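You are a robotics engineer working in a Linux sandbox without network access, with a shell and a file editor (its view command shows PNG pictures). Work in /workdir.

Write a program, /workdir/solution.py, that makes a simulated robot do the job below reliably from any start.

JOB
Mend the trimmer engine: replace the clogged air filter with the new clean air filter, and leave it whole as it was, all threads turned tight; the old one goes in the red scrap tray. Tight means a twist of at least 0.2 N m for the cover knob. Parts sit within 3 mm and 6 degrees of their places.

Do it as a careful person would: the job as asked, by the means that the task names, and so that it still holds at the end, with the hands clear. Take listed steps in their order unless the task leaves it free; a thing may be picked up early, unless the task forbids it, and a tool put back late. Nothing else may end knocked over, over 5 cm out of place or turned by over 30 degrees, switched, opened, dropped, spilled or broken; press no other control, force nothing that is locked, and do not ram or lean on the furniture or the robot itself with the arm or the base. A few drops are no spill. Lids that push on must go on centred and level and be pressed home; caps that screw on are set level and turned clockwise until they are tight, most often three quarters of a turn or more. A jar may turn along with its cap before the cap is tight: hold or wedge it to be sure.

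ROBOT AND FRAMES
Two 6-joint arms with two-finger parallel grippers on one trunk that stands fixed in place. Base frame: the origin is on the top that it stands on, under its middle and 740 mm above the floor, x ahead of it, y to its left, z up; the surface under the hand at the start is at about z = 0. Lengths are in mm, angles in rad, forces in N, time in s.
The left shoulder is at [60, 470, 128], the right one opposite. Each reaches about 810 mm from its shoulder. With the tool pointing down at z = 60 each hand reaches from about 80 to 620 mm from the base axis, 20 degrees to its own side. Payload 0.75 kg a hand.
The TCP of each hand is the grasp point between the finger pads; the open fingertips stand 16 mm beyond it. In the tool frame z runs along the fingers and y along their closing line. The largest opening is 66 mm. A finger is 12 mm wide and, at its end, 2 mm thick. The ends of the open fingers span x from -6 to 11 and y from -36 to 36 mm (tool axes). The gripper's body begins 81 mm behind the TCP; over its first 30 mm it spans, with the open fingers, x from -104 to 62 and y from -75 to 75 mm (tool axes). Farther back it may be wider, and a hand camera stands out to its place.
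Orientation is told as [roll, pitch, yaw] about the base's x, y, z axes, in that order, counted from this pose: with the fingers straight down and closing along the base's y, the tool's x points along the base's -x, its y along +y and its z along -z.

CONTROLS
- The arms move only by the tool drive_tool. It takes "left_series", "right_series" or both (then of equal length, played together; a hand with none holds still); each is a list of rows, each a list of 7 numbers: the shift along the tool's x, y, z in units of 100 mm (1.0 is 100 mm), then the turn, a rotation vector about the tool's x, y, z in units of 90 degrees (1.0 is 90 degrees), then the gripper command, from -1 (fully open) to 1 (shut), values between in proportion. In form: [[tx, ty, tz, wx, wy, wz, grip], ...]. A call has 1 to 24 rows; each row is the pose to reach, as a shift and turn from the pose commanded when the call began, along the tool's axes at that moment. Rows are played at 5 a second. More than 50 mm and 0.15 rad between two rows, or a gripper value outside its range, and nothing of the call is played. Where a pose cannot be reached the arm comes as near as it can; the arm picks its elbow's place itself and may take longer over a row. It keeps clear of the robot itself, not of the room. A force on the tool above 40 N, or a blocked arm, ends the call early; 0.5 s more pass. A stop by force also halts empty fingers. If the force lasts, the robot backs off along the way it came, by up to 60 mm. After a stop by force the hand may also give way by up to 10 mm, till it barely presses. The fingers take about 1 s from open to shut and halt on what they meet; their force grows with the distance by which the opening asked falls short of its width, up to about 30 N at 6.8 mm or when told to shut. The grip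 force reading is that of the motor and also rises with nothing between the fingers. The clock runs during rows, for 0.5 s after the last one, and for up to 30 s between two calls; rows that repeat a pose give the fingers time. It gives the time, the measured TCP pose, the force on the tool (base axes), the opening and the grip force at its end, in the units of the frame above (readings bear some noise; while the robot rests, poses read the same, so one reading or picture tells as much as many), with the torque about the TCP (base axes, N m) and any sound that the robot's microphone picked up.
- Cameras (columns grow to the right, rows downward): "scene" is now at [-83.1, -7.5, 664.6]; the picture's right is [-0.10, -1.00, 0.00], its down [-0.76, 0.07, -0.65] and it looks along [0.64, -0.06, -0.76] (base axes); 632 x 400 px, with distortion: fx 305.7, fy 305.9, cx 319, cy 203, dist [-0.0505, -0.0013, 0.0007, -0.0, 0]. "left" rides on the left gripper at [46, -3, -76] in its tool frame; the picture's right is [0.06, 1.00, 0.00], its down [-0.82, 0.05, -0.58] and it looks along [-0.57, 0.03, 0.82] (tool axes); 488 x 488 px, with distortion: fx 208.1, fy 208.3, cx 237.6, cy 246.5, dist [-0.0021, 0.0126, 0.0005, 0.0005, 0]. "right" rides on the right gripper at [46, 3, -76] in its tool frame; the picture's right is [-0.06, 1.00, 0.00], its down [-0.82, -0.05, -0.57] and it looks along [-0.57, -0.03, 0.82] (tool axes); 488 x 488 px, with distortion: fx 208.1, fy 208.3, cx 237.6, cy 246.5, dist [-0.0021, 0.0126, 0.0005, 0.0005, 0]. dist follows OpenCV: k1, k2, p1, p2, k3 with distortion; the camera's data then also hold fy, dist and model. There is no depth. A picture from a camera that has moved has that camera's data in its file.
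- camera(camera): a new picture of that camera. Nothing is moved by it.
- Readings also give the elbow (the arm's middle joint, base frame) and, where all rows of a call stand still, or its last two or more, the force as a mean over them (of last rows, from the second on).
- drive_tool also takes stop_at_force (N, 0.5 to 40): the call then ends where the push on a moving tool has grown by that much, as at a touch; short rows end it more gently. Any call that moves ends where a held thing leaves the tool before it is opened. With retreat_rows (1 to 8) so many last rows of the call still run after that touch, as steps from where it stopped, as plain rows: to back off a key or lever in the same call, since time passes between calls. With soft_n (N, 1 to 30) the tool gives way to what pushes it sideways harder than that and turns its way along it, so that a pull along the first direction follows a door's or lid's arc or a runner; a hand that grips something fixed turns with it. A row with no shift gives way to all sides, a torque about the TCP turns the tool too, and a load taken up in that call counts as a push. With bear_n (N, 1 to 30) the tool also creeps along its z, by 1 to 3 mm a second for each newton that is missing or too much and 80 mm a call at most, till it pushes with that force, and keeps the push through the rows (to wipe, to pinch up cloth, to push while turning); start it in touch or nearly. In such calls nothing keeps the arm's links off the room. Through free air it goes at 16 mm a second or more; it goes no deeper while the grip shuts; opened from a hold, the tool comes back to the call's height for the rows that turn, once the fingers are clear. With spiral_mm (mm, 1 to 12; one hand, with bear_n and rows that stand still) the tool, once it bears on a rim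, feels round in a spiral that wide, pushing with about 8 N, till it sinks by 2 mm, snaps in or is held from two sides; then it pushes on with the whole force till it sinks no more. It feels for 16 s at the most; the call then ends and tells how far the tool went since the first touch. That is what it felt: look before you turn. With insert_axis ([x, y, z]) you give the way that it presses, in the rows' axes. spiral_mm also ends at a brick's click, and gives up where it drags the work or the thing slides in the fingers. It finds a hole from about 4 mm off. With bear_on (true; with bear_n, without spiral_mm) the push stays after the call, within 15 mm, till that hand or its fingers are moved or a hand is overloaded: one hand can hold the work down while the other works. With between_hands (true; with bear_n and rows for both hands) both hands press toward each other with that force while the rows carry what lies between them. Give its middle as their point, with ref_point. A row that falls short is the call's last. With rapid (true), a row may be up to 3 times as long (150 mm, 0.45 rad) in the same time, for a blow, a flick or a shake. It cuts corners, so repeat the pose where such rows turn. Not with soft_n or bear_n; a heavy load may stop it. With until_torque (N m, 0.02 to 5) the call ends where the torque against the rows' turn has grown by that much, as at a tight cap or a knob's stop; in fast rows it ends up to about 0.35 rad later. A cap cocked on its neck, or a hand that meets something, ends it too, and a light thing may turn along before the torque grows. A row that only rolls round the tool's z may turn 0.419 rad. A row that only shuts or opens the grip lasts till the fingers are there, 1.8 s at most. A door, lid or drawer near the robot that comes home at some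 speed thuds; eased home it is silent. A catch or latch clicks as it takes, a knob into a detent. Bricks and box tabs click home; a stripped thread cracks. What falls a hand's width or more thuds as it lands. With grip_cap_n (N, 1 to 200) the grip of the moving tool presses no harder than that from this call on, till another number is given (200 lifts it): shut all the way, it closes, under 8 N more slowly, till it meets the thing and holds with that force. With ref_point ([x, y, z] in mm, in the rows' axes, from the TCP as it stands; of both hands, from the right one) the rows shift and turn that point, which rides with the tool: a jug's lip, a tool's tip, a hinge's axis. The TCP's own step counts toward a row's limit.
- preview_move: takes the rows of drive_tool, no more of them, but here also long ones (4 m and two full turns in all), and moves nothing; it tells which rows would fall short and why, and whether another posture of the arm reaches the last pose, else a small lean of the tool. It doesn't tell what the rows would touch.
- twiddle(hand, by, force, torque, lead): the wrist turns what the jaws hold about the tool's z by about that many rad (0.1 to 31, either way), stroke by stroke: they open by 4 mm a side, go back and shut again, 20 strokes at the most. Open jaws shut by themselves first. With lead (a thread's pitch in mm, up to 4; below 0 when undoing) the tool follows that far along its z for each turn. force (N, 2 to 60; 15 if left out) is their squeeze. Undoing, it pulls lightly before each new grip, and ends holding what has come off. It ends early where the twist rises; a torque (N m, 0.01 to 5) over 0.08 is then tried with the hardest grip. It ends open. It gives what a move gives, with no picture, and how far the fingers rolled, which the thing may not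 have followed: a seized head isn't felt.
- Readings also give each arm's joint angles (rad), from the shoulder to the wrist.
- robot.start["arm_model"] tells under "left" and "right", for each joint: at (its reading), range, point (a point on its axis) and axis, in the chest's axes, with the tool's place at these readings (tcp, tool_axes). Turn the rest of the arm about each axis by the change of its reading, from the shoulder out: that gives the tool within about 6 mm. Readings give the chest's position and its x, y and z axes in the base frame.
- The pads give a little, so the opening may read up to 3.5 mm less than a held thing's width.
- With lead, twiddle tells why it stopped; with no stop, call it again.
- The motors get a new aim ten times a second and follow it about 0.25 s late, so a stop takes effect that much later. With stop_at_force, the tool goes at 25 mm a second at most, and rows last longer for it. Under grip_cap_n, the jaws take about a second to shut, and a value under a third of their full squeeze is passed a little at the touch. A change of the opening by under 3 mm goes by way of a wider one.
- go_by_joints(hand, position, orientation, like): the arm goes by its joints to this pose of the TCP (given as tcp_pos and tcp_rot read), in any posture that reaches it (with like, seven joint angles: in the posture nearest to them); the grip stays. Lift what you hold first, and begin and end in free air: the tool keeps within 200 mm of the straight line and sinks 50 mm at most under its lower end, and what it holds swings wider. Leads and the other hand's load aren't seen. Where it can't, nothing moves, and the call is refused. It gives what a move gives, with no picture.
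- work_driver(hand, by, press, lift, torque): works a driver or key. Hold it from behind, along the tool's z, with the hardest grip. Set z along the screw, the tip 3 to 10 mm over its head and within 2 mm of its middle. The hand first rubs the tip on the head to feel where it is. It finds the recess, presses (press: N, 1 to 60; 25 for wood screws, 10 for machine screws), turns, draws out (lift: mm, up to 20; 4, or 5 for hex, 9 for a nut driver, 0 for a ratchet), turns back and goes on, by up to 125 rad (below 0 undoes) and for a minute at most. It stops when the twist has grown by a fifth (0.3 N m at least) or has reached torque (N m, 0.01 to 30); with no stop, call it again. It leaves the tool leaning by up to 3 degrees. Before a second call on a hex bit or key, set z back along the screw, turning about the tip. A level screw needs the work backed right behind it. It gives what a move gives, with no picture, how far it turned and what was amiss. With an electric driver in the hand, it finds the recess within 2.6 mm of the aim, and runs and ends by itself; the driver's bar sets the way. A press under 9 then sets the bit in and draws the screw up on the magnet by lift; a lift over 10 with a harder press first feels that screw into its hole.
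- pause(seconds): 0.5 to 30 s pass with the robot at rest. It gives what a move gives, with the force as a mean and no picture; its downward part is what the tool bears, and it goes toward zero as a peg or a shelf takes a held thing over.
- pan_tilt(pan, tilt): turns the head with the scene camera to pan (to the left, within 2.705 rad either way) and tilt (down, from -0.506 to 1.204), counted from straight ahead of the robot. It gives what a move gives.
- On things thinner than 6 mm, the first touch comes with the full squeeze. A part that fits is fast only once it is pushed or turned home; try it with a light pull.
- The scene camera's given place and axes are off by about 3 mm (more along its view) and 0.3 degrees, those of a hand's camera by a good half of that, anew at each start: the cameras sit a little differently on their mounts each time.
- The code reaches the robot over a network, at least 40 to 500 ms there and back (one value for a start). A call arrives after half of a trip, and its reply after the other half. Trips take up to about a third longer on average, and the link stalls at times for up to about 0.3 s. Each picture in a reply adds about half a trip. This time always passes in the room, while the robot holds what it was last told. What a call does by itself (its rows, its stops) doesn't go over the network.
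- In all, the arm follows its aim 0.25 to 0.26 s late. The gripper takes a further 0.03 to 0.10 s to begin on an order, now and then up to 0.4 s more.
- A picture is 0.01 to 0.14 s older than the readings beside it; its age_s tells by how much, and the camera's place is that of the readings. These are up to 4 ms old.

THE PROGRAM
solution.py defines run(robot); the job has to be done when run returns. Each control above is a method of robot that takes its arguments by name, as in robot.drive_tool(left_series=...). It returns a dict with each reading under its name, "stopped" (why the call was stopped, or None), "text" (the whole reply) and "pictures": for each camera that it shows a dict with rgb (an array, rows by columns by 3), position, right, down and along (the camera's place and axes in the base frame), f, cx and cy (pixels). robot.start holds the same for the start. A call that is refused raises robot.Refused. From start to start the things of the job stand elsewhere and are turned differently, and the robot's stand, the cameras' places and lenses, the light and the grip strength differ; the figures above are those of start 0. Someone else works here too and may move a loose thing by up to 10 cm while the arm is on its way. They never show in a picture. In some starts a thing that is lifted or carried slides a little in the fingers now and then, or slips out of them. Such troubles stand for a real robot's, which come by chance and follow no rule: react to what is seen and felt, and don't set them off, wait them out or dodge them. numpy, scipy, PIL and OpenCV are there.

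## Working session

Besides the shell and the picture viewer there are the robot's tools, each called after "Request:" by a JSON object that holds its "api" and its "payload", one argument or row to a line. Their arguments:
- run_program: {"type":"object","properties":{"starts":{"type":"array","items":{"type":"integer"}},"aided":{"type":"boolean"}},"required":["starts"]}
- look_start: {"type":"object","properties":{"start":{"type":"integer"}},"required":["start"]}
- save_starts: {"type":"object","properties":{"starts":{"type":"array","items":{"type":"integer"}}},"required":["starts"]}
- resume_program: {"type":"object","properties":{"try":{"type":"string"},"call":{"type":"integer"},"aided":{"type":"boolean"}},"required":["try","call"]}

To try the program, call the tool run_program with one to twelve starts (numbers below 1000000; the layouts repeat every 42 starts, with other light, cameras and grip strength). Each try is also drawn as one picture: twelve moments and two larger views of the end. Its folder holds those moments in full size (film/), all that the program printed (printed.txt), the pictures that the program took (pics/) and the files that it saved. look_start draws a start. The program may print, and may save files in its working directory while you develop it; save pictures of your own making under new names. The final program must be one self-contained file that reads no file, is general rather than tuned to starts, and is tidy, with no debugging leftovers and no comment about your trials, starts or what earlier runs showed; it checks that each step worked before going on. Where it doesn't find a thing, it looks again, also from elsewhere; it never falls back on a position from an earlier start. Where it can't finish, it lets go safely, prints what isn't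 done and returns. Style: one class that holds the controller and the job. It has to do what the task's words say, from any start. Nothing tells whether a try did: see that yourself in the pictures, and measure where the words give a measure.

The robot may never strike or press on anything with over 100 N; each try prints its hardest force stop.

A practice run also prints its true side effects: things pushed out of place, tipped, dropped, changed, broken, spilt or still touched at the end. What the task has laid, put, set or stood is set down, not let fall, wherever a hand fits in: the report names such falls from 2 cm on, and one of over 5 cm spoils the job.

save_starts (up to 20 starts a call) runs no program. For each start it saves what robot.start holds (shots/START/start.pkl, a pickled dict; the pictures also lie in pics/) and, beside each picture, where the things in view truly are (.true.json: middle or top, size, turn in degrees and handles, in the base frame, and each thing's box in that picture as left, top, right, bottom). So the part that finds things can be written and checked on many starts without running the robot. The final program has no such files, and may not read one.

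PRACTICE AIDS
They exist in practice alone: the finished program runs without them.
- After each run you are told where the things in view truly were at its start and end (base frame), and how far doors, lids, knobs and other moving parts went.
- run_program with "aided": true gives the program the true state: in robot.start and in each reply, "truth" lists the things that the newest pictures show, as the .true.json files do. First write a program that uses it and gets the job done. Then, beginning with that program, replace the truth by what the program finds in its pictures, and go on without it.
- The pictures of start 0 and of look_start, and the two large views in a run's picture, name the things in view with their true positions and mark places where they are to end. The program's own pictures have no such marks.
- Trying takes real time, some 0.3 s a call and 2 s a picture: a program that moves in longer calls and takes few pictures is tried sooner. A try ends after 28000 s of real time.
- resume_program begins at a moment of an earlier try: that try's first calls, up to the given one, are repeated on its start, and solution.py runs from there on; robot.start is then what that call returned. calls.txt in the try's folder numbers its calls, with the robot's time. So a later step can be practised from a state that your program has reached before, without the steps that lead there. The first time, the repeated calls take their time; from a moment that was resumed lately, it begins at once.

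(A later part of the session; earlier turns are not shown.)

```bash
cd /workdir; cat src/c_arm.py; sed -n 1,330p src/d_job.py
```

```text
# Arms

JOINTS = [0, 1, 3, 4, 5, 6]
DOWN = pose(np.diag([-1.0, 1.0, -1.0]))
WRIST, SPAN, REACH, SWIVEL = 200.0, 605.8, 600.0, 2.7
Chain = namedtuple("Chain", "zero points axes tool")


def chain_of(model, chest):
    axes = np.array(model["axis"])[JOINTS]
    tool = pose(Rotation.from_matrix(np.transpose(model["tool_axes"])).as_matrix(), np.add(model["tcp"], chest))
    return Chain(np.array(model["at"])[JOINTS], np.array(model["point"])[JOINTS] + chest,
                 axes / np.linalg.norm(axes, axis=1, keepdims=True), tool)


def forward(chain, angles):
    """The tool's pose at these joint angles, and the twist of each joint in the base frame."""
    frame, points, axes = np.eye(4), [], []
    for point, axis, angle in zip(chain.points, chain.axes, angles - chain.zero):
        points.append(carry(frame, point))
        axes.append(frame[:3, :3] @ axis)
        rotation = turn(angle * axis)
        frame = frame @ pose(rotation, point - rotation @ point)
    return frame @ chain.tool, np.hstack([np.cross(points, axes), axes]).T


def solve(chain, goal, angles):
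    """The joint angles near the given ones that bring the tool to a pose."""
    weights = np.repeat([1.0, 200.0], 3)
    for _ in range(12):
        tool, twists = forward(chain, angles)
        error = weights * twist_of(inverse(tool) @ goal)
        if np.abs(error).max() < 0.01:
            break
        slopes = weights[:, None] * (twist_map(inverse(tool)) @ twists)
        angles = angles + np.linalg.solve(slopes.T @ slopes + 25 * np.eye(6), slopes.T @ error).clip(-0.3, 0.3)
    return angles


def friction(chain, tool):
    """The middle and the half width of the band in which each joint's command may lead it before it moves."""
    reach = np.linalg.norm(tool[:2, 3] - chain.points[1, :2])
    return (np.array([0, 6.9 - 0.03 * reach, -2, 0, 0, 0]) / 1000,
            np.array([2.3, 3 + 0.026 * reach, 10, 4.2, 5, 4.2]) / 1000)


def wrist_of(tools, shoulder):
    return tools[..., :3, 3] - WRIST * tools[..., :3, 2] - shoulder


def forearm_of(wrist):
    """The direction from the elbow to a wrist that is given from the shoulder."""
    level = np.linalg.norm(wrist[:, :2], axis=1, keepdims=True)
    slope = np.arctan2(wrist[:, 2:], level) - np.arccos(np.minimum(np.hypot(level, wrist[:, 2:]) / SPAN, 1))
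    return np.c_[np.cos(slope) * wrist[:, :2] / level, np.sin(slope)]


def swivel_of(tools, shoulder):
    """How far the last joint is turned from the middle of its range."""
    hinge = np.cross(forearm_of(wrist_of(tools, shoulder)), tools[:, :3, 2])
    return np.arctan2(np.sum(hinge * tools[:, :3, 0], 1), np.sum(hinge * tools[:, :3, 1], 1))


def overbent(tools, shoulder):
    """Which tool poses bend the wrist down too far, or too little to steer it."""
    wrist = wrist_of(tools, shoulder)
    forearm, across = forearm_of(wrist), np.cross(EZ, wrist)
    down = np.sum(np.cross(forearm, tools[:, :3, 2]) * across, 1) / np.linalg.norm(across, axis=1)
    return (np.sum(forearm * tools[:, :3, 2], 1) < np.cos(2.1)) | (down < 0.28)


def within_reach(tools, shoulder, lift):
    """Which tool poses the arm reaches, also when they are raised by lift."""
    lifted, out = upright(z=lift) @ tools, tools[:, :2, 3] - shoulder[:2]
    erect_swivel = wrapped(heading(tools @ DOWN) - np.arctan2(out[:, 1], out[:, 0]))
    return ((np.linalg.norm(wrist_of(lifted, shoulder), axis=1) < REACH) & ~overbent(lifted, shoulder)
            & ~overbent(tools, shoulder) & (np.abs([swivel_of(tools, shoulder), erect_swivel]).max(0) <= SWIVEL))


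def raised(tools, height, shoulder):
    """Tool poses lifted by a height, and drawn in toward the shoulder where they are out of reach."""
    tools = upright(z=height) @ tools
    wrist, out = wrist_of(tools, shoulder), tools[..., :2, 3] - shoulder[:2]
    out /= np.linalg.norm(out, axis=-1, keepdims=True)
    ahead = np.sum(wrist[..., :2] * out, -1)
    excess = ahead - np.sqrt(np.maximum(REACH ** 2 - np.sum(wrist ** 2, -1) + ahead ** 2, 0))
    tools[..., :2, 3] -= np.maximum(excess, 0)[..., None] * out
    return tools


def gaps(points, obstacles):
    """For each set of points, its distance from the nearest of the obstacles: (frame, boxes)."""
    nearest = np.full(len(points), np.inf)
    for frame, boxes in obstacles:
        local = carry(inverse(frame), points).astype(np.float32)
        for low, high in boxes.astype(np.float32):
            outside = np.maximum(np.maximum(low - local, local - high), 0)
            nearest = np.minimum(nearest, np.einsum("ijk,ijk->ij", outside, outside).min(1))
    return np.sqrt(nearest)


def clearance(tools, shoulder, obstacles, body=HAND):
    """How far the hand and the forearm keep from the obstacles, and the palm from the table, at each of the tool's poses."""
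    wrist = wrist_of(tools, shoulder)
    forearm = shoulder + wrist[:, None] - np.arange(0, 301, 30)[:, None] * forearm_of(wrist)[:, None]
    hand = body @ tools[:, :3, :3].transpose(0, 2, 1) + tools[:, None, :3, 3]
    return np.min([gaps(hand, obstacles), gaps(forearm, obstacles) - 40, hand[:, :len(PALM), 2].min(1)], 0)


def straight(start, goal, step, angle=0.1):
    """Poses along the straight way from start to goal, without start."""
    twist = twist_of(inverse(start) @ goal)
    count = int(max(np.linalg.norm(twist[:3]) / step, np.linalg.norm(twist[3:]) / angle)) + 1
    return [start @ nudge(twist * (i + 1) / count) for i in range(count)]


def route(start, goal, shoulder, cruise, erect):
    """Poses that rise from start to a cruising height, swing round the shoulder and sink to goal.

    With erect, the tool swings without its lean.
    """
    corners, tools = [], []
    for tool, floor, lean in ((start, 0, 1), (start, cruise, 1 - erect), (goal, cruise, 1 - erect), (goal, 0, 1)):
        (x, y), level = tool[:2, 3] - shoulder[:2], tool @ DOWN
        tilt = lean * twist_of(upright(yaw=-heading(level)) @ level)[3:5]
        bearing = np.arctan2(y, x)
        corners.append(np.r_[bearing, np.hypot(x, y), max(tool[2, 3], floor),
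                             bearing + wrapped(heading(level) - bearing), tilt])
    for a, b in zip(corners, corners[1:]):
        length = np.linalg.norm((b - a)[:3] * (max(a[1], b[1]), 1, 1))
        count = int(np.ceil(max(length / 30, np.linalg.norm((b - a)[3:]) / 0.12)))
        for bearing, radius, height, yaw, roll, pitch in np.linspace(a, b, count + 1)[1:]:
            x, y = shoulder[:2] + radius * np.array([np.cos(bearing), np.sin(bearing)])
            tools.append(upright(x, y, height, yaw) @ pose(turn((roll, pitch, 0))) @ DOWN)
    return raised(np.array(tools or [goal]), 0, shoulder)


def grasp(part, lean=0.0, roll=0.0, shift=0.0, pitch=0.0):
    """The tool's pose in a part's frame when it grips the part, which lies pitched about its x axis.

    The tool leans about the line on which the fingers close, rolls across that line, and is shifted along the part.
    """
    pads = pose(turn(-pitch * EX), (0, shift, part.hold - 12)) @ upright(z=5 * abs(lean) + 0.3 * part.width * abs(roll))
    return pads @ pose(turn(roll * EY) @ turn(lean * EX)) @ upright(z=12, yaw=np.pi / 2) @ DOWN


def stance_of(part, pitch):
    """The pose of a part that stands with its middle over the origin, pitched about its x axis."""
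    height = part.half[1] * abs(np.sin(pitch)) + part.height / 2 * abs(np.cos(pitch))
    return pose(turn(pitch * EX), height * EZ) @ upright(z=part.height / 2)


def pitch_of(frame):
    return np.arctan2(frame[2, 1], frame[2, 2])


def middle_of(part, frame):
    return carry(frame, -part.height / 2 * EZ)


def bulk_of(part):
    return np.array([((-part.half[0], -part.half[1], -part.height), (*part.half, 0))], float)


# The job

SIDES = ("left", "right")
SLOTS = {"left": slice(0, 9), "right": slice(9, 18),
         **{name: slice(18 + 4 * i, 22 + 4 * i) for i, name in enumerate(["engine", "tray", *PARTS])}}
LEANS = (0.0, 0.2, -0.2, 0.35, -0.35, 0.5, -0.5)
LOOKOUTS = (("right", (380, -60)), ("left", (380, 120)), ("left", (330, 330)), ("right", (330, -280)),
            ("left", (140, 150)), ("right", (140, -150)))
OFFSETS = (0.02, 0.02, 0.02, 0.06, 0.05, 0.06, 2, 2, 2)
OPEN = 66.0
TRAY_FLOOR = 4.0
THREAD = 6.3
TIGHT = 0.3

# How far a part may be from its last known pose: in the fingers, after a slip in them, and on the stud.
SHIFTED = variances(1.5, 1.5, 1.5, 0.05, 0.05, 0.05)
SLIPPED = variances(5, 5, 5, 0.17, 0.17, 0.17)
SETTLED = variances(1, 1, 3, 0.03, 0.03, 0.08)

# A hand's hold on the knob, and the knob's yaws on the engine between which that hand can turn it.
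Stroke = namedtuple("Stroke", "side hold low high")


class Mechanic:
    """Drives the robot through the job.

    The state holds each arm's joint offsets and shift, and the place and yaw of each thing that
    stands on the table. A part's owner is the table, the engine, a hand, or None while it is
    lost; within holds its pose in the engine's or the tool's frame, or its tilt on the table.
    A step that fails raises RuntimeError, and the next one is chosen from where things then are.
    """

    def __init__(self, robot):
        self.robot, self.readings = robot, robot.start
        self.chain = {side: chain_of(robot.start["arm_model"][side], robot.start["chest position"]) for side in SIDES}
        self.shoulder = {side: self.chain[side].points[1] for side in SIDES}
        self.angles = {side: self.read_angles(side) for side in SIDES}
        self.slack = {side: np.zeros(6) for side in SIDES}
        self.opening = {side: OPEN for side in SIDES}
        self.resting = {side: False for side in SIDES}
        self.mount, self.scenery, self.chance = {}, [], np.random.default_rng(0)
        self.state = np.zeros(42)
        self.spread = variances(*2 * OFFSETS, *24 * [1])
        self.owner = {"knob": "engine", "cover": "engine", "old": "engine", "new": "table"}
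        self.within = {name: upright(z=part.seat) for name, part in PARTS.items()}
        self.lose("new", upright(z=-1))
        self.mapped = self.laid = self.tight = self.checked = False

    # Where things are

    def read_angles(self, side):
        tool = pose(Rotation.from_euler("xyz", self.readings[side + "_tcp_rot"]).as_matrix(),
                    self.readings[side + "_tcp_pos"]) @ DOWN
        return solve(self.chain[side], tool, np.array(self.readings[side + "_joint angles"])[JOINTS])

    def frame(self, name):
        """The best estimate of the pose of a tool or a thing."""
        if self.owner.get(name) in ("engine", *SIDES):
            return self.frame(self.owner[name]) @ self.within[name]
        values = self.state[SLOTS[name]]
        if name in SIDES:
            return upright(*values[6:]) @ forward(self.chain[name], self.angles[name] + values[:6])[0]
        return upright(*values) @ self.within.get(name, np.eye(4))

    def suppose(self, name, frame, level=6.0, height=1.5, yaw=0.05):
        """Starts the estimate of a thing that stands on the table afresh."""
        slot = SLOTS[name]
        self.state[slot] = *frame[:3, 3], heading(frame)
        self.spread[slot] = self.spread[:, slot] = 0
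        self.spread[slot, slot] = variances(level, level, height, yaw)
        if name in PARTS:
            self.owner[name], self.within[name] = "table", inverse(upright(*self.state[slot])) @ frame

    def doubt(self, name, level, yaw):
        """Allows for a thing having been shifted."""
        self.spread[SLOTS[name], SLOTS[name]] += variances(level, level, 0, yaw)

    def hand_over(self, name, owner):
        self.within[name] = inverse(self.frame(owner)) @ self.frame(name)
        self.owner[name] = owner

    def lose(self, name, last):
        self.suppose(name, last)
        self.owner[name] = None

    def held(self, side):
        return next((name for name in PARTS if self.owner[name] == side), None)

    def on_stud(self, frame):
        return np.linalg.norm((frame - self.frame("engine"))[:2, 3]) < 20

    def seated(self, name):
        part, frame = PARTS[name], self.within[name]
        return (self.owner[name] == "engine" and np.linalg.norm(frame[:3, 3] - part.seat * EZ) < 2.5
                and np.hypot(*frame[:2, 2]) < 0.06 and abs(wrapped(heading(frame), part.period)) < 0.08)

    def scrapped(self):
        corners = carry(inverse(self.frame("tray")) @ self.frame("old"), lattice(*bulk_of(PARTS["old"])[0], 100))
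        return self.laid and self.owner["old"] == "table" and np.abs(corners[:, :2]).max() < 67

    def erectness(self, name):
        """The cosine of a part's tilt; in a hand, of its tilt when the hand points down."""
        return -self.within[name][2, 2] if self.owner[name] in SIDES else self.within[name][2, 2]

    def upset(self, name):
        return self.erectness(name) < (0.5 if self.owner[name] in SIDES else 0.8)

    def engine_model(self):
        """The engine with the parts that are on it; only the cover lends it edges."""
        stack = [name for name in PARTS if self.owner[name] == "engine"]
        shapes = [Shape(PARTS[name].shape.edges[:None if name == "cover" else 0], PARTS[name].shape.solids)
                  for name in stack]
        return assembly([ENGINE, *shapes], [np.eye(4), *[self.within[name] for name in stack]])

    def obstacles(self, *without):
        things = [(np.eye(4), ROBOT_BULK), *self.scenery]
        things += [(self.frame(name), bulk) for name, bulk in (("engine", ENGINE_BULK), ("tray", TRAY_BULK))
                   if name not in without]
        return things + [(self.frame(name), bulk_of(part)) for name, part in PARTS.items()
                         if self.owner[name] in ("table", "engine") and not {name, self.owner[name]} & set(without)]

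    # Moving

    def call(self, control, **arguments):
        reply = getattr(self.robot, control)(**arguments)
        if "left_tcp_pos" in reply:
            self.readings = reply
            for side in SIDES:
                angles = self.read_angles(side)
                change, joints = angles - self.angles[side], np.arange(6) + SLOTS[side].start
                self.spread[joints, joints] += 0.003 ** 2 * np.minimum(np.abs(change), 1.5)
                self.angles[side], self.slack[side] = angles, self.slack[side] - change
        return reply

    def play(self, side, twists, loaded=False, **options):
        """Plays twists from the commanded pose, and tells whether the call was stopped.

        The slack is how far each joint's command leads its reading. Unless the hand is loaded,
        that is no more than the joint's friction makes it.
        """
        grip = 1 - 2 * self.opening[side] / OPEN
        rows = [[float(value) for value in (*twist[:3] / 100, *twist[3:] / (np.pi / 2), grip)] for twist in twists]
        stopped = self.call("drive_tool", **{side + "_series": rows}, **options)["stopped"]
        if stopped:
            self.slack[side] = np.zeros(6)
        elif not loaded:
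            middle, half = friction(self.chain[side], self.frame(side))
            self.slack[side] = self.slack[side].clip(middle - 1.2 * half, middle + 1.2 * half)
        name = self.held(side)
        if name and self.opening[side] == 0 and not self.grips(side, name):
            self.lose(name, self.frame(name))
            raise RuntimeError(f"the {PARTS[name].label} has left the fingers")
        return bool(stopped)

    def drive(self, side, tools, **options):
        """Takes the tool through poses, leading each joint by its friction; tells whether it was stopped."""
        chain, (offsets, shift) = self.chain[side], np.split(self.state[SLOTS[side]], [6])
        angles = anchor = self.angles[side]
        middle, half = friction(chain, self.frame(side))
        lead, path = (self.slack[side] - middle) / half, [(forward(chain, angles + self.slack[side])[0], None)]
        for tool in tools:
            angles = solve(chain, upright(*-shift) @ tool, angles + offsets) - offsets
            way = np.sign(angles - anchor) * (np.abs(angles - anchor) > 0.0007)
            anchor = np.where(way != 0, angles, anchor)
            lead = np.where((way != 0) & (way * lead < 0.5), 0.85 * way, lead)
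            middle, half = friction(chain, tool)
            command = angles + middle + lead * half
            path += [(step, command) for step in straight(path[-1][0], forward(chain, command)[0], 45, 0.14)]
        self.resting[side] = False
        for first in range(0, len(path) - 1, 20):
            (start, _), *rows = path[first:first + 21]
            self.slack[side] = rows[-1][1] - self.angles[side]
            if self.play(side, [twist_of(inverse(start) @ step) for step, _ in rows], **options):
                return True
        return False

    def move(self, side, goal, step=20.0, **options):
        return self.drive(side, straight(self.frame(side), goal, step), **options)

    def rise(self, side, height, step=10.0, **options):
        return self.move(side, raised(self.frame(side), height, self.shoulder[side]), step, **options)

    def swing(self, side, goal):
        """Goes to a pose in free air, by the route that keeps best clear of things."""
        name, body, shoulder = self.held(side), HAND, self.shoulder[side]
        if name:
            body = np.vstack([body, carry(self.within[name], lattice(*bulk_of(PARTS[name])[0]))])
        obstacles = self.obstacles() if self.scenery else []
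        routes = [route(self.frame(side), goal, shoulder, cruise, erect)
                  for cruise in (0, 90, 140, 200, 250, 280) for erect in (0, 1)]
        costs = [np.sum(20 + np.maximum(40 - clearance(tools, shoulder, obstacles, body), 0) ** 2
                        + 300 * overbent(tools, shoulder)) for tools in routes]
        if self.drive(side, routes[np.argmin(costs)]):
            raise RuntimeError(f"the {side} arm was stopped on its way")

    def rest(self, side):
        if not self.resting[side]:
            self.swing(side, upright(260, 0.9 * self.shoulder[side][1], 310) @ DOWN)
            self.resting[side] = True

    def travel(self, side, goal):
        """Swings to a pose once the other arm is out of the way."""
        self.rest(SIDES[1 - SIDES.index(side)])
        self.swing(side, goal)

    def fingers(self, side, opening, squeeze=None):
        self.opening[side] = min(opening, OPEN)
        self.play(side, [np.zeros(6)], loaded=opening == 0, **({"grip_cap_n": squeeze} if squeeze else {}))

    def grips(self, side, name):
        return abs(self.readings[side + "_width"] - PARTS[name].width) < 5

    # Seeing

    def calibrate(self, side):
        """Finds how a hand's camera sits, from the fingers in its pictures."""
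        fits = []
        for reply in (self.robot.start, None):
            readings = reply or self.readings
            picture = (reply or self.call("camera", camera=side))["pictures"][side]
            tool = pose(Rotation.from_euler("xyz", readings[side + "_tcp_rot"]).as_matrix(), readings[side + "_tcp_pos"])
            prior = inverse(camera_pose(picture)) @ tool @ DOWN
            fits += [fit_edges(picture, fingers_shape(readings[side + "_width"]), prior,
                               variances(3, 3, 3, 0.003, 0.003, 0.003), None, np.r_[depth * prior[2, :3], 0, 0, 0],
                               (4, 3, 2, 1.3, 0.8)) for depth in range(-6, 7, 3)]
        self.mount[side] = inverse(max(fits, key=lambda fit: fit.support).frame)

    def snap(self, side):
        """A picture from a hand's camera, with the mask of its fingers."""
        picture = self.call("camera", camera=side)["pictures"][side]
        return picture, finger_mask(picture, self.mount[side], self.readings[side + "_width"])

    def expect(self, side, name):
        """A standing thing's pose in a hand's camera, how that moves with the state, and its spread."""
        tool, thing = self.frame(side), self.frame(name)
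        twists = forward(self.chain[side], self.angles[side] + self.state[SLOTS[side]][:6])[1]
        slopes = np.zeros((6, len(self.state)))
        slopes[:, SLOTS[side]] = -twist_map(inverse(thing)) @ np.c_[twists, np.eye(6)[:, :3]]
        slopes[:, SLOTS[name]] = np.kron(np.eye(2), thing[:3, :3].T)[:, [0, 1, 2, 5]]
        shake = twist_map(inverse(thing) @ tool)
        noise = shake @ variances(0.3, 0.3, 0.3, 0.002, 0.002, 0.002) @ shake.T
        noise += variances(0.15, 0.15, 0.15, *{"engine": 3 * [0.001], "knob": (0.02, 0.02, 0.1)}.get(name, 3 * [0.008]))
        return inverse(tool @ self.mount[side]) @ thing, slopes, slopes @ self.spread @ slopes.T + noise

    def locate(self, side, name, picture, mask):
        """The fit of a standing thing in a hand's picture.

        Where the engine fits clearly better without trust in the arm's offsets, that trust is given up.
        """
        prior, _, spread = self.expect(side, name)
        if name in PARTS:
            return match(picture, PARTS[name], prior, spread, mask)
        fit = track(picture, self.engine_model() if name == "engine" else TRAY, prior, spread, mask)
        if name == "engine" and fit.support < 0.7 and fit.count > 60:
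            trusted = self.spread.copy()
            self.spread[SLOTS[side], SLOTS[side]] += variances(*OFFSETS) / 2
            second = track(picture, self.engine_model(), prior, self.expect(side, name)[2], mask)
            print("    wide", round(fit.support, 2), round(second.support, 2))  # DBG
            if second.support > max(fit.support + 0.1, 0.55):
                return second
            self.spread = trusted
        return fit

    def observe(self, side, name, picture, mask):
        """Corrects the state by a standing thing in a hand's picture, and tells whether it was there."""
        fit, proof = self.locate(side, name, picture, mask), PARTS[name].proof if name in PARTS else 0.47
        prior, _, spread = self.expect(side, name)
        self.trace(side, name, picture, mask, prior, spread, fit)  # DBG
        if (fit.count < 15 or fit.support < max(proof, 0.85 - fit.count / 130) or strain(prior, fit.frame, spread) > 90
                or name in PARTS and not looks_like(picture, PARTS[name], fit.frame, mask)):
            return False
        before = self.state.copy()
        for _ in range(3):
            prior, slopes, spread = self.expect(side, name)
            stiffness = np.linalg.inv(spread)
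            gain = self.spread @ slopes.T @ stiffness
            self.state = before + gain @ (twist_of(inverse(prior) @ fit.frame) + slopes @ (self.state - before))
        self.spread -= gain @ (spread - np.linalg.inv(fit.information + stiffness)) @ gain.T
        self.spread = (self.spread + self.spread.T) / 2
        return True

    def inspect(self, side, name, picture, mask, *spreads):
        """Measures how a part sits in the hand or on the engine, and tells whether it was there."""
        camera = self.frame(side) @ self.mount[side]
        prior, fits = inverse(camera) @ self.frame(name), []
        for spread in spreads:
            fits.append(match(picture, PARTS[name], prior, spread, mask))
            self.trace(side, name, picture, mask, prior, spread, fits[-1])  # DBG
            if fits[-1].support > 0.7:
                break
        fit = max(fits, key=lambda fit: fit.support)
        if fit.support < PARTS[name].proof - 0.05 or fit.count < 20:
            return False
        self.within[name] = inverse(self.frame(self.owner[name])) @ camera @ fit.frame
        return True

    def look(self, side, *names):
        """Looks at what the hand holds, the engine and the named things; gives those that were seen."""
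        picture, mask = self.snap(side)
        seen, held = set(), self.held(side)
        if held:
            if self.inspect(side, held, picture, mask, SHIFTED, SLIPPED):
                seen.add(held)
            mask = mask | shadow(picture, inverse(self.mount[side]) @ self.within[held], bulk_of(PARTS[held]), 1.5)
        for name in dict.fromkeys(("engine", *names)):
            if self.owner.get(name) == "engine":
                if "engine" in seen and self.inspect(side, name, picture, mask, SETTLED):
                    seen.add(name)
            elif self.observe(side, name, picture, mask):
                seen.add(name)
        return seen

    def overview(self, pan=0.0, tilt=1.0):
        """A picture of the table with the arms out of the way, and the camera's pose."""
        for side in SIDES:
            self.rest(side)
            if side not in self.mount:
                self.calibrate(side)
        self.call("pan_tilt", pan=pan, tilt=tilt)
        picture = self.call("camera", camera="scene")["pictures"]["scene"]
        return picture, camera_pose(picture)

    def survey(self):
        """Finds the engine, the trays and the leaflet."""
        for pan, tilt in ((0, 1.0), (0.25, 1.15), (-0.25, 0.9)):
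            picture, camera = self.overview(pan, tilt)
            model = self.engine_model()
            engines = spot_fits(picture, camera, Shape(model.edges[::2], model.solids), (280, 0, SEAT), (200, 280),
```

```bash
cd /workdir; sed -n 330,660p src/d_job.py
```

```text
            engines = spot_fits(picture, camera, Shape(model.edges[::2], model.solids), (280, 0, SEAT), (200, 280),
                                np.arange(36) * np.pi / 18)
            mask = shadow(picture, engines[0].frame, model.solids, 3)
            trays = [fit for fit in spot_fits(picture, camera, TRAY, (300, 0, 0), (220, 480), np.arange(12) * np.pi / 24,
                                              mask, 10) if fit.support > 0.55]
            tints = [tint(picture, fit.frame, 60, mask)[0] for fit in trays]
            red = [fit for fit, shares in zip(trays, tints) if shares[0] > 0.39 and shares[0] > 1.25 * shares[1]]
            if engines[0].support > 0.6 and red:
                break
        else:
            raise RuntimeError("the engine or the red tray isn't to be seen")
        for name, fit, height in (("engine", engines[0], SEAT), ("tray", red[0], 0)):
            frame = camera @ fit.frame
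            self.suppose(name, upright(*frame[:2, 3], height, heading(frame)), height=1.0)
        blue = [fit for fit, shares in zip(trays, tints) if shares[2] > shares[0]]
        leaflets = spot_fits(picture, camera, LEAFLET, (450, 0, 0), (150, 500), np.radians(np.arange(-125, -54, 5)), mask)
        self.scenery = [(camera @ fits[0].frame, bulk)
                        for fits, bulk in ((leaflets, LEAFLET_BULK), (blue, TRAY_BULK)) if fits]
        self.scenery.append((upright(x=table_end(picture, camera)), WALL_BULK))
        self.mapped = True

    def known_mask(self, picture, camera, *without):
        """A mask of the pixels that known things cover, other than the trays."""
        shadows = [shadow(picture, inverse(camera) @ frame, bulk) for frame, bulk in self.obstacles(*without)
                   if bulk is not TRAY_BULK and bulk is not WALL_BULK]
        return np.max(shadows, 0)

    def floor(self, point):
        """The height of what lies under a point: a tray's floor or the table."""
        trays = [frame for frame, bulk in self.obstacles() if bulk is TRAY_BULK]
        return TRAY_FLOOR * any(np.abs(carry(inverse(tray), point)[:2]).max() < 66 for tray in trays)

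    def settled(self, name, frame):
        """The pose nearest to the given one in which a part stands on one of its faces."""
        middle, pitch = middle_of(PARTS[name], frame), np.pi / 2 * np.round(pitch_of(frame) / (np.pi / 2))
        return upright(*middle[:2], self.floor(middle), np.arctan2(*frame[1::-1, 0])) @ stance_of(PARTS[name], pitch)

    def stance_fits(self, name, yaw, picture, camera, mask, centre, extent, keep):
        """Fits of a part that is upright, on end or upside down within a rectangle of the table."""
        part, fits = PARTS[name], []
        model = FAR_FILTER if part.shape is FILTER and max(extent) > 50 else part.shape
        for pitch in (0, np.pi / 2, -np.pi / 2, np.pi):
            yaws = yaw + np.arange(-9, 9) * np.pi / 18
            fits += spot_fits(picture, camera, model, (*centre[:2], self.floor((*centre[:2], 0))), extent,
                              yaws[::18] if name == "knob" and pitch % np.pi == 0 else yaws, mask, keep,
                              stance_of(part, pitch))
        return [fit for fit in fits if looks_like(picture, part, fit.frame, mask)]

    def visit(self, name, frame, yaw):
        """Looks closely at a place where a part may lie, in whatever way, and tells whether it does.

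        Of two yaws that look alike it takes the one nearer to the given yaw.
        """
        part, middle = PARTS[name], middle_of(PARTS[name], frame)
        side = self.nearest(middle)
        self.lose(name, frame)
        picture, camera, mask = self.view(side, middle[:2], 100 + middle[2] * 2)
        self.note(name, camera, mask, middle, yaw)  # DBG
        fits = [match(picture, part, fit.frame, variances(4, 4, 4, 0.03, 0.03, 0.03), mask)
                for fit in self.stance_fits(name, yaw, picture, camera, mask, middle, (25, 25), 2)]
        print("   stances", *["%.2f/%d@%.1f" % (fit.support, fit.count, pitch_of(camera @ fit.frame)) for fit in fits])  # DBG
        if not fits:
            return False
        fit = max(fits, key=merit_of)
        if fit.support < 0.8:
            fits = [match(picture, part, fit.frame @ nudge(np.r_[0, 0, 0, tilt]), SLIPPED, mask)
                    for tilt in 0.15 * np.vstack([np.eye(3), -np.eye(3)])]
            print("   tilted", np.round([fit.support for fit in fits], 2))  # DBG
            fit = max(fit, *fits, key=merit_of)
        frame = camera @ fit.frame
        flat = self.settled(name, frame)
        if np.linalg.norm(twist_of(inverse(flat) @ frame) * (1, 1, 1, 100, 100, 100)) < 9:
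            self.suppose(name, flat, 4, 1.5, 0.1)
        else:
            self.suppose(name, frame, 3, 3, 0.05)
        return fit.support > part.proof + 0.05 and self.observe(side, name, picture, mask)

    def visit_stud(self, name, frame):
        """Looks whether a part is on the stud, and tells so."""
        engine, part = self.frame("engine"), PARTS[name]
        side = self.nearest(engine[:3, 3])
        self.travel(side, self.lookout(side, engine[:3, 3], SEAT + STUD + 50))
        self.owner[name] = "engine"
        self.within[name] = upright(z=part.seat + THREAD * (name == "knob"), yaw=heading(inverse(engine) @ frame))
        return name in self.look(side, name)

    def nearest(self, point):
        return min(SIDES, key=lambda side: np.linalg.norm(point - self.shoulder[side]))

    def lookout(self, side, point, height):
        """A pose of the tool, at least so high and clear of things, from which its camera sees a point."""
        shoulder = self.shoulder[side]
        above = upright(*point[:2], 0, np.arctan2(*(point - shoulder)[1::-1]))
        tools = np.array([raised(above @ upright(x=-back) @ DOWN, z, shoulder)
                          for z in np.linspace(height, 280, 6) for back in (20, 55, 90)])
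        return tools[np.argmax(np.minimum(clearance(tools, shoulder, self.obstacles()), 40))]

    def view(self, side, point, height):
        """A picture of the table round a point from a hand's camera, that camera's pose, and the fingers' mask.

        An arm whose offsets are still unknown looks at the engine first.
        """
        if np.diag(self.spread)[SLOTS[side]][3:6].max() > 0.03 ** 2:
            self.travel(side, self.lookout(side, carry(self.frame("engine"), 40 * EX), SEAT + 130))
            self.look(side)
        self.travel(side, self.lookout(side, np.r_[point, 0], height))
        picture, mask = self.snap(side)
        self.observe(side, "engine", picture, mask)
        return picture, self.frame(side) @ self.mount[side], mask

    def places(self, name, last, picture, camera, mask, centre, extent):
        """The two likeliest places of a part within a rectangle of the table."""
        mask, places = mask | self.known_mask(picture, camera), []
        if last[2, 3] > 0:
            places = [(merit_of(fit, 8) - np.linalg.norm((camera @ fit.frame - last)[:2, 3]) / 2000, camera @ fit.frame)
                      for fit in self.stance_fits(name, 0, picture, camera, mask, centre, extent, 5)]
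        if name == "new":
            places += filter_places(picture, camera, mask)[:1 if places else 2]
        places.sort(key=lambda place: -place[0])
        print("   places", [(round(float(score), 2), frame[:2, 3].round(), round(float(pitch_of(frame)), 1)) for score, frame in places[:5]])  # DBG
        frames = [frame for score, frame in places if score > 0.38]
        return frames[:1] + [frame for frame in frames if np.linalg.norm((frame - frames[0])[:2, 3]) > 50][:1]

    def search(self, name):
        """Looks for a part: where it was last, then all over the table from above and from each hand."""
        last, table = self.frame(name), ((330, 0), (290, 440))
        views = [(lambda: (*self.overview(), 0), table)]
        views += [(lambda side=side, point=point: self.view(side, point, 260), table) for side, point in LOOKOUTS]
        if last[2, 3] > 0:
            views.insert(0, (lambda: self.view(self.nearest(last[:3, 3]), last[:2, 3], 200), (last[:2, 3], (130, 130))))
        try:
            if self.on_stud(last) and self.visit_stud(name, last):
                return
            for view, area in views:
                self.lose(name, last)
                if any(self.visit(name, frame, heading(last)) for frame in self.places(name, last, *view(), *area)):
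                    return
            raise RuntimeError(f"the {PARTS[name].label} isn't to be seen")
        except RuntimeError:
            self.lose(name, last)
            raise

    # Planning

    def rooms(self, name, ways, frames):
        """For each way to hold a part and each pose of it, how well the hand fits there; below 0 it doesn't."""
        obstacles = [(frame, bulk) for frame, bulk in self.obstacles(name) if bulk is not TRAY_BULK]
        body, lift, heights = HAND, 40, (0, 60, 120, 170, 220)
        if self.on_stud(frames[0]):
            body, lift, heights = PALM, STUD + PARTS[name].height - PARTS[name].seat + 8, (0, 60)
        scores = np.full((len(ways), len(frames)), -1.0)
        for row, (side, hold) in zip(scores, ways):
            tools, shoulder = frames @ hold, self.shoulder[side]
            index = np.flatnonzero(within_reach(tools, shoulder, lift))
            row[index] = 40
            for height in heights:
                if len(index):
                    near = [(frame, bulk) for frame, bulk in obstacles if height < 100 or bulk is not WALL_BULK]
                    room = clearance(raised(tools[index], height, shoulder), shoulder, near, body)
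                    row[index] = np.minimum(row[index], room - 4)
                    index = index[row[index] > 0]
            row *= np.exp(-2 * np.hypot(tools[:, 2, 0], 3 * tools[:, 2, 1]) - 0.02 * swivel_of(tools, shoulder) ** 2)
        return scores

    def free_spots(self, name, shared):
        """Poses of a part on the bare table, and the merit of each for the room round it.

        They lie outside the strip that both arms reach where they can; with shared, that strip is added.
        """
        part, points = PARTS[name], lattice((70, -370, 5), (490, 290, 5), 20)
        obstacles = self.obstacles(name)
        points = points[gaps(points[:, None], obstacles) > max(np.hypot(*part.half), 40) + 12]
        room = gaps(points[:, None], [(frame, bulk) for frame, bulk in obstacles if len(bulk) > 1])
        ranges = np.array([np.linalg.norm((points - self.shoulder[side])[:, :2], axis=1) for side in SIDES])
        merits = np.interp(room, (50, 170), (0.4, 1)) * np.interp(ranges.min(0), (180, 280, 420, 650), (0.2, 1, 1, 0.7))
        side = self.owner[name] if self.owner[name] in SIDES else self.nearest(self.frame(name)[:3, 3] + 60 * EY)
        rank = merits * np.where(ranges.max(0) > 730, 1, 0.3) * np.where(ranges[SIDES.index(side)] < 560, 1, 0.1)
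        chosen = (rank >= np.sort(rank)[-25]) | (shared & (ranges.max(0) < 660))
        spots = [upright(x, y, part.height, yaw) for x, y, _ in points[chosen] for yaw in np.arange(16) * np.pi / 8]
        return np.array(spots), np.repeat((merits if shared else rank)[chosen], 16)

    def ways(self, name, frames, count):
        """The best ways for each hand to hold a part at one of these poses, and how well each fits.

        A way is the hand and the tool's pose in the part's frame. In a tight corner of the table
        the hand may also roll, or grip the part near an end.
        """
        part, pitch = PARTS[name], pitch_of(frames[0])
        ends, wide = {part.half[1] - 17, 17 - part.half[1]}, (*LEANS, 0.65, -0.65, 0.8, -0.8)
        for leans, rolls, shifts in ((LEANS, [0], [0]), (wide, (0, 0.2, -0.2, 0.35, -0.35), {0, *ends})):
            holds = [upright(yaw=yaw) @ grasp(part, *style) for style in product(leans, rolls, shifts)
                     for yaw in np.arange(0, 6.28, min(part.period, np.pi))]
            if abs(pitch) > 0.6 or getattr(self, 'wide', 0):
                holds = [grasp(part, *style, pitch) @ upright(yaw=yaw) for yaw in (0, np.pi)
                         for style in product((*wide, 1, -1), rolls, ends) if style[2] * np.sin(pitch) > -10]
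            ways = [(side, hold) for hold in holds for side in SIDES]
            scores = self.rooms(name, ways, frames).max(1)
            if scores.max() > 2 or self.on_stud(frames[0]) or len(frames) > 1:
                break
        order = np.argsort(-scores)
        best = [i for hand in (0, 1) for i in order[order % 2 == hand][:count] if scores[i] > 0]
        return [ways[i] for i in best], scores[best, None]

    def plan(self, name, goals, merit, enough):
        """How to take a part on toward one of the goals: the hand, its hold, where to, and whether that is a goal.

        Where no hand has enough room at both ends, the part goes by a stopover on the table.
        """
        if self.owner[name] in SIDES:
            ways, here = [(self.owner[name], inverse(self.within[name]))], np.array([[40.0]])
        else:
            ways, here = self.ways(name, self.frame(name)[None], 60 if len(goals) <= 16 or self.upset(name) or getattr(self, "wide", 0) else 4)
        if not ways:
            raise RuntimeError(f"no hand can get at the {PARTS[name].label}")
        targets, scores = goals, np.minimum(here, self.rooms(name, ways, goals)) * merit
        if scores.max() <= enough and not self.upset(name) and not getattr(self, "wide", 0):
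            best = np.argsort(-here[:, 0])[:6]
            firsts, (spots, merits) = [ways[i] for i in best], self.free_spots(name, True)
            first = np.minimum(here[best], self.rooms(name, firsts, spots))
            useful = first.max(0) > 0
            spots, merits, first = spots[useful], merits[useful], first[:, useful]
            onward, there = self.ways(name, goals, 5)
            if len(spots) and onward:
                both = np.minimum(first, np.minimum(there, self.rooms(name, onward, spots)).max(0)) + first / 1000
                if both.max() > max(1.5 * scores.max(), 0.1):
                    ways, targets, scores = firsts, spots, both * merits ** 2
        if scores.max() <= 0:
            raise RuntimeError(f"there is no way to carry the {PARTS[name].label}")
        way, target = np.unravel_index(scores.argmax(), scores.shape)
        return *ways[way], targets[target], targets is goals

    # Handling

    def miss(self, side, goal, point=(0, 0, 12)):
        """How far a point of the tool is from where it would be at a goal: sideways, upward, and in turn."""
        tool = self.frame(side)
        error = carry(tool, point) - carry(goal, point)
        return np.hypot(*error[:2]), error[2], np.linalg.norm(twist_of(inverse(goal) @ tool)[3:])

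    def home_in(self, side, name, hold, height, tolerance):
        """Brings the open hand to a height over its hold on a part, by sight."""
        guide = "engine" if self.owner[name] == "engine" else name
        for _ in range(6):
            self.move(side, raised(self.frame(name) @ hold, height, self.shoulder[side]))
            if guide not in self.look(side, guide):
                self.lost_sight(guide)
            level, up, angle = self.miss(side, raised(self.frame(name) @ hold, height, self.shoulder[side]))
            if level < tolerance and abs(up) < 2 * tolerance and angle < 0.02 * tolerance:
                return
        if level > 2 * tolerance:
            raise RuntimeError(f"the hand doesn't come to rest over the {PARTS[name].label}")

    def lost_sight(self, name):
        if name in PARTS:
            self.lose(name, self.frame(name))
            raise RuntimeError(f"the {PARTS[name].label} isn't where it was")
        self.mapped = False
        raise RuntimeError(f"the {name} isn't where it was")

    def reach_for(self, side, name, hold):
        """Brings the open fingers round a part."""
        part, guide = PARTS[name], "engine" if self.owner[name] == "engine" else name
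        self.opening[side] = OPEN
        self.travel(side, raised(self.frame(name) @ hold, 75, self.shoulder[side]))
        self.doubt(guide, 2, 0.02)
        if guide not in self.look(side, guide):
            self.lost_sight(guide)
        self.opening[side] = min(part.width + 18, OPEN)
        self.home_in(side, name, hold, 26, 1.8)
        self.move(side, self.frame(name) @ hold, 5, stop_at_force=20)
        level, up, _ = self.miss(side, self.frame(name) @ hold)
        if level > 1.5 or abs(up) > 1.5:
            self.home_in(side, name, hold, 0, 1.2)

    def close_on(self, side, name):
        self.fingers(side, 0, PARTS[name].squeeze)
        if not self.grips(side, name):
            self.fingers(side, OPEN)
            self.rise(side, 40)
            self.doubt("engine" if self.owner[name] == "engine" else name, 8, 0.2)
            raise RuntimeError(f"the fingers didn't close on the {PARTS[name].label}")

    def lift_off(self, side, name):
        """Lifts a gripped part clear of the table or the stud."""
        part, height = PARTS[name], 35
        if self.owner[name] == "engine":
            height = SEAT + STUD + 7 + part.height - self.frame(name)[2, 3]
            self.doubt("engine", 0.5, 0.005)
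        self.hand_over(name, side)
        self.rise(side, height, 5)
        if name not in self.look(side):
            raise RuntimeError(f"the {part.label} sits oddly in the fingers")

    def let_go(self, side, name, owner):
        """Opens the fingers on a part that is borne, and draws back from it."""
        if owner == "engine":
            self.hand_over(name, "engine")
        else:
            self.suppose(name, self.frame(name), 3, 3, 0.05)
        self.fingers(side, PARTS[name].width + 18)
        self.rise(side, 32 - PARTS[name].hold)

    def set_down(self, name, spot):
        """Lowers the held part on to a spot till it is borne, lets go and sees that it stands there."""
        side = self.owner[name]
        self.travel(side, raised(spot @ inverse(self.within[name]), 35, self.shoulder[side]))
        self.look(side)
        goal = spot @ inverse(self.within[name])
        self.move(side, upright(z=14) @ goal, 6)
        for depth in (10, 16, 22):
            if self.move(side, upright(z=-depth) @ goal, 2, stop_at_force=7) and self.miss(side, goal)[1] < 9:
                break
        if self.miss(side, goal)[1] > 9:
            self.rise(side, 30)
            raise RuntimeError(f"something is in the way of the {PARTS[name].label}")
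        self.let_go(side, name, "table")
        self.suppose(name, self.settled(name, self.frame(name)), 3, 2, 0.08)
        if name not in self.look(side, name):
            self.lost_sight(name)

    def fetch(self, name, goals, merit=1.0):
        """Gets a part into a hand that can take it to one of the goals, and gives that goal."""
        for enough in (6, 2, 0, 0, 0):
            side, hold, target, final = self.plan(name, goals, merit, enough)
            if self.owner[name] != side:
                self.reach_for(side, name, hold)
                self.close_on(side, name)
                self.lift_off(side, name)
                if np.linalg.norm(twist_of(hold @ self.within[name])[3:]) > 0.15:
                    continue
            if final:
```

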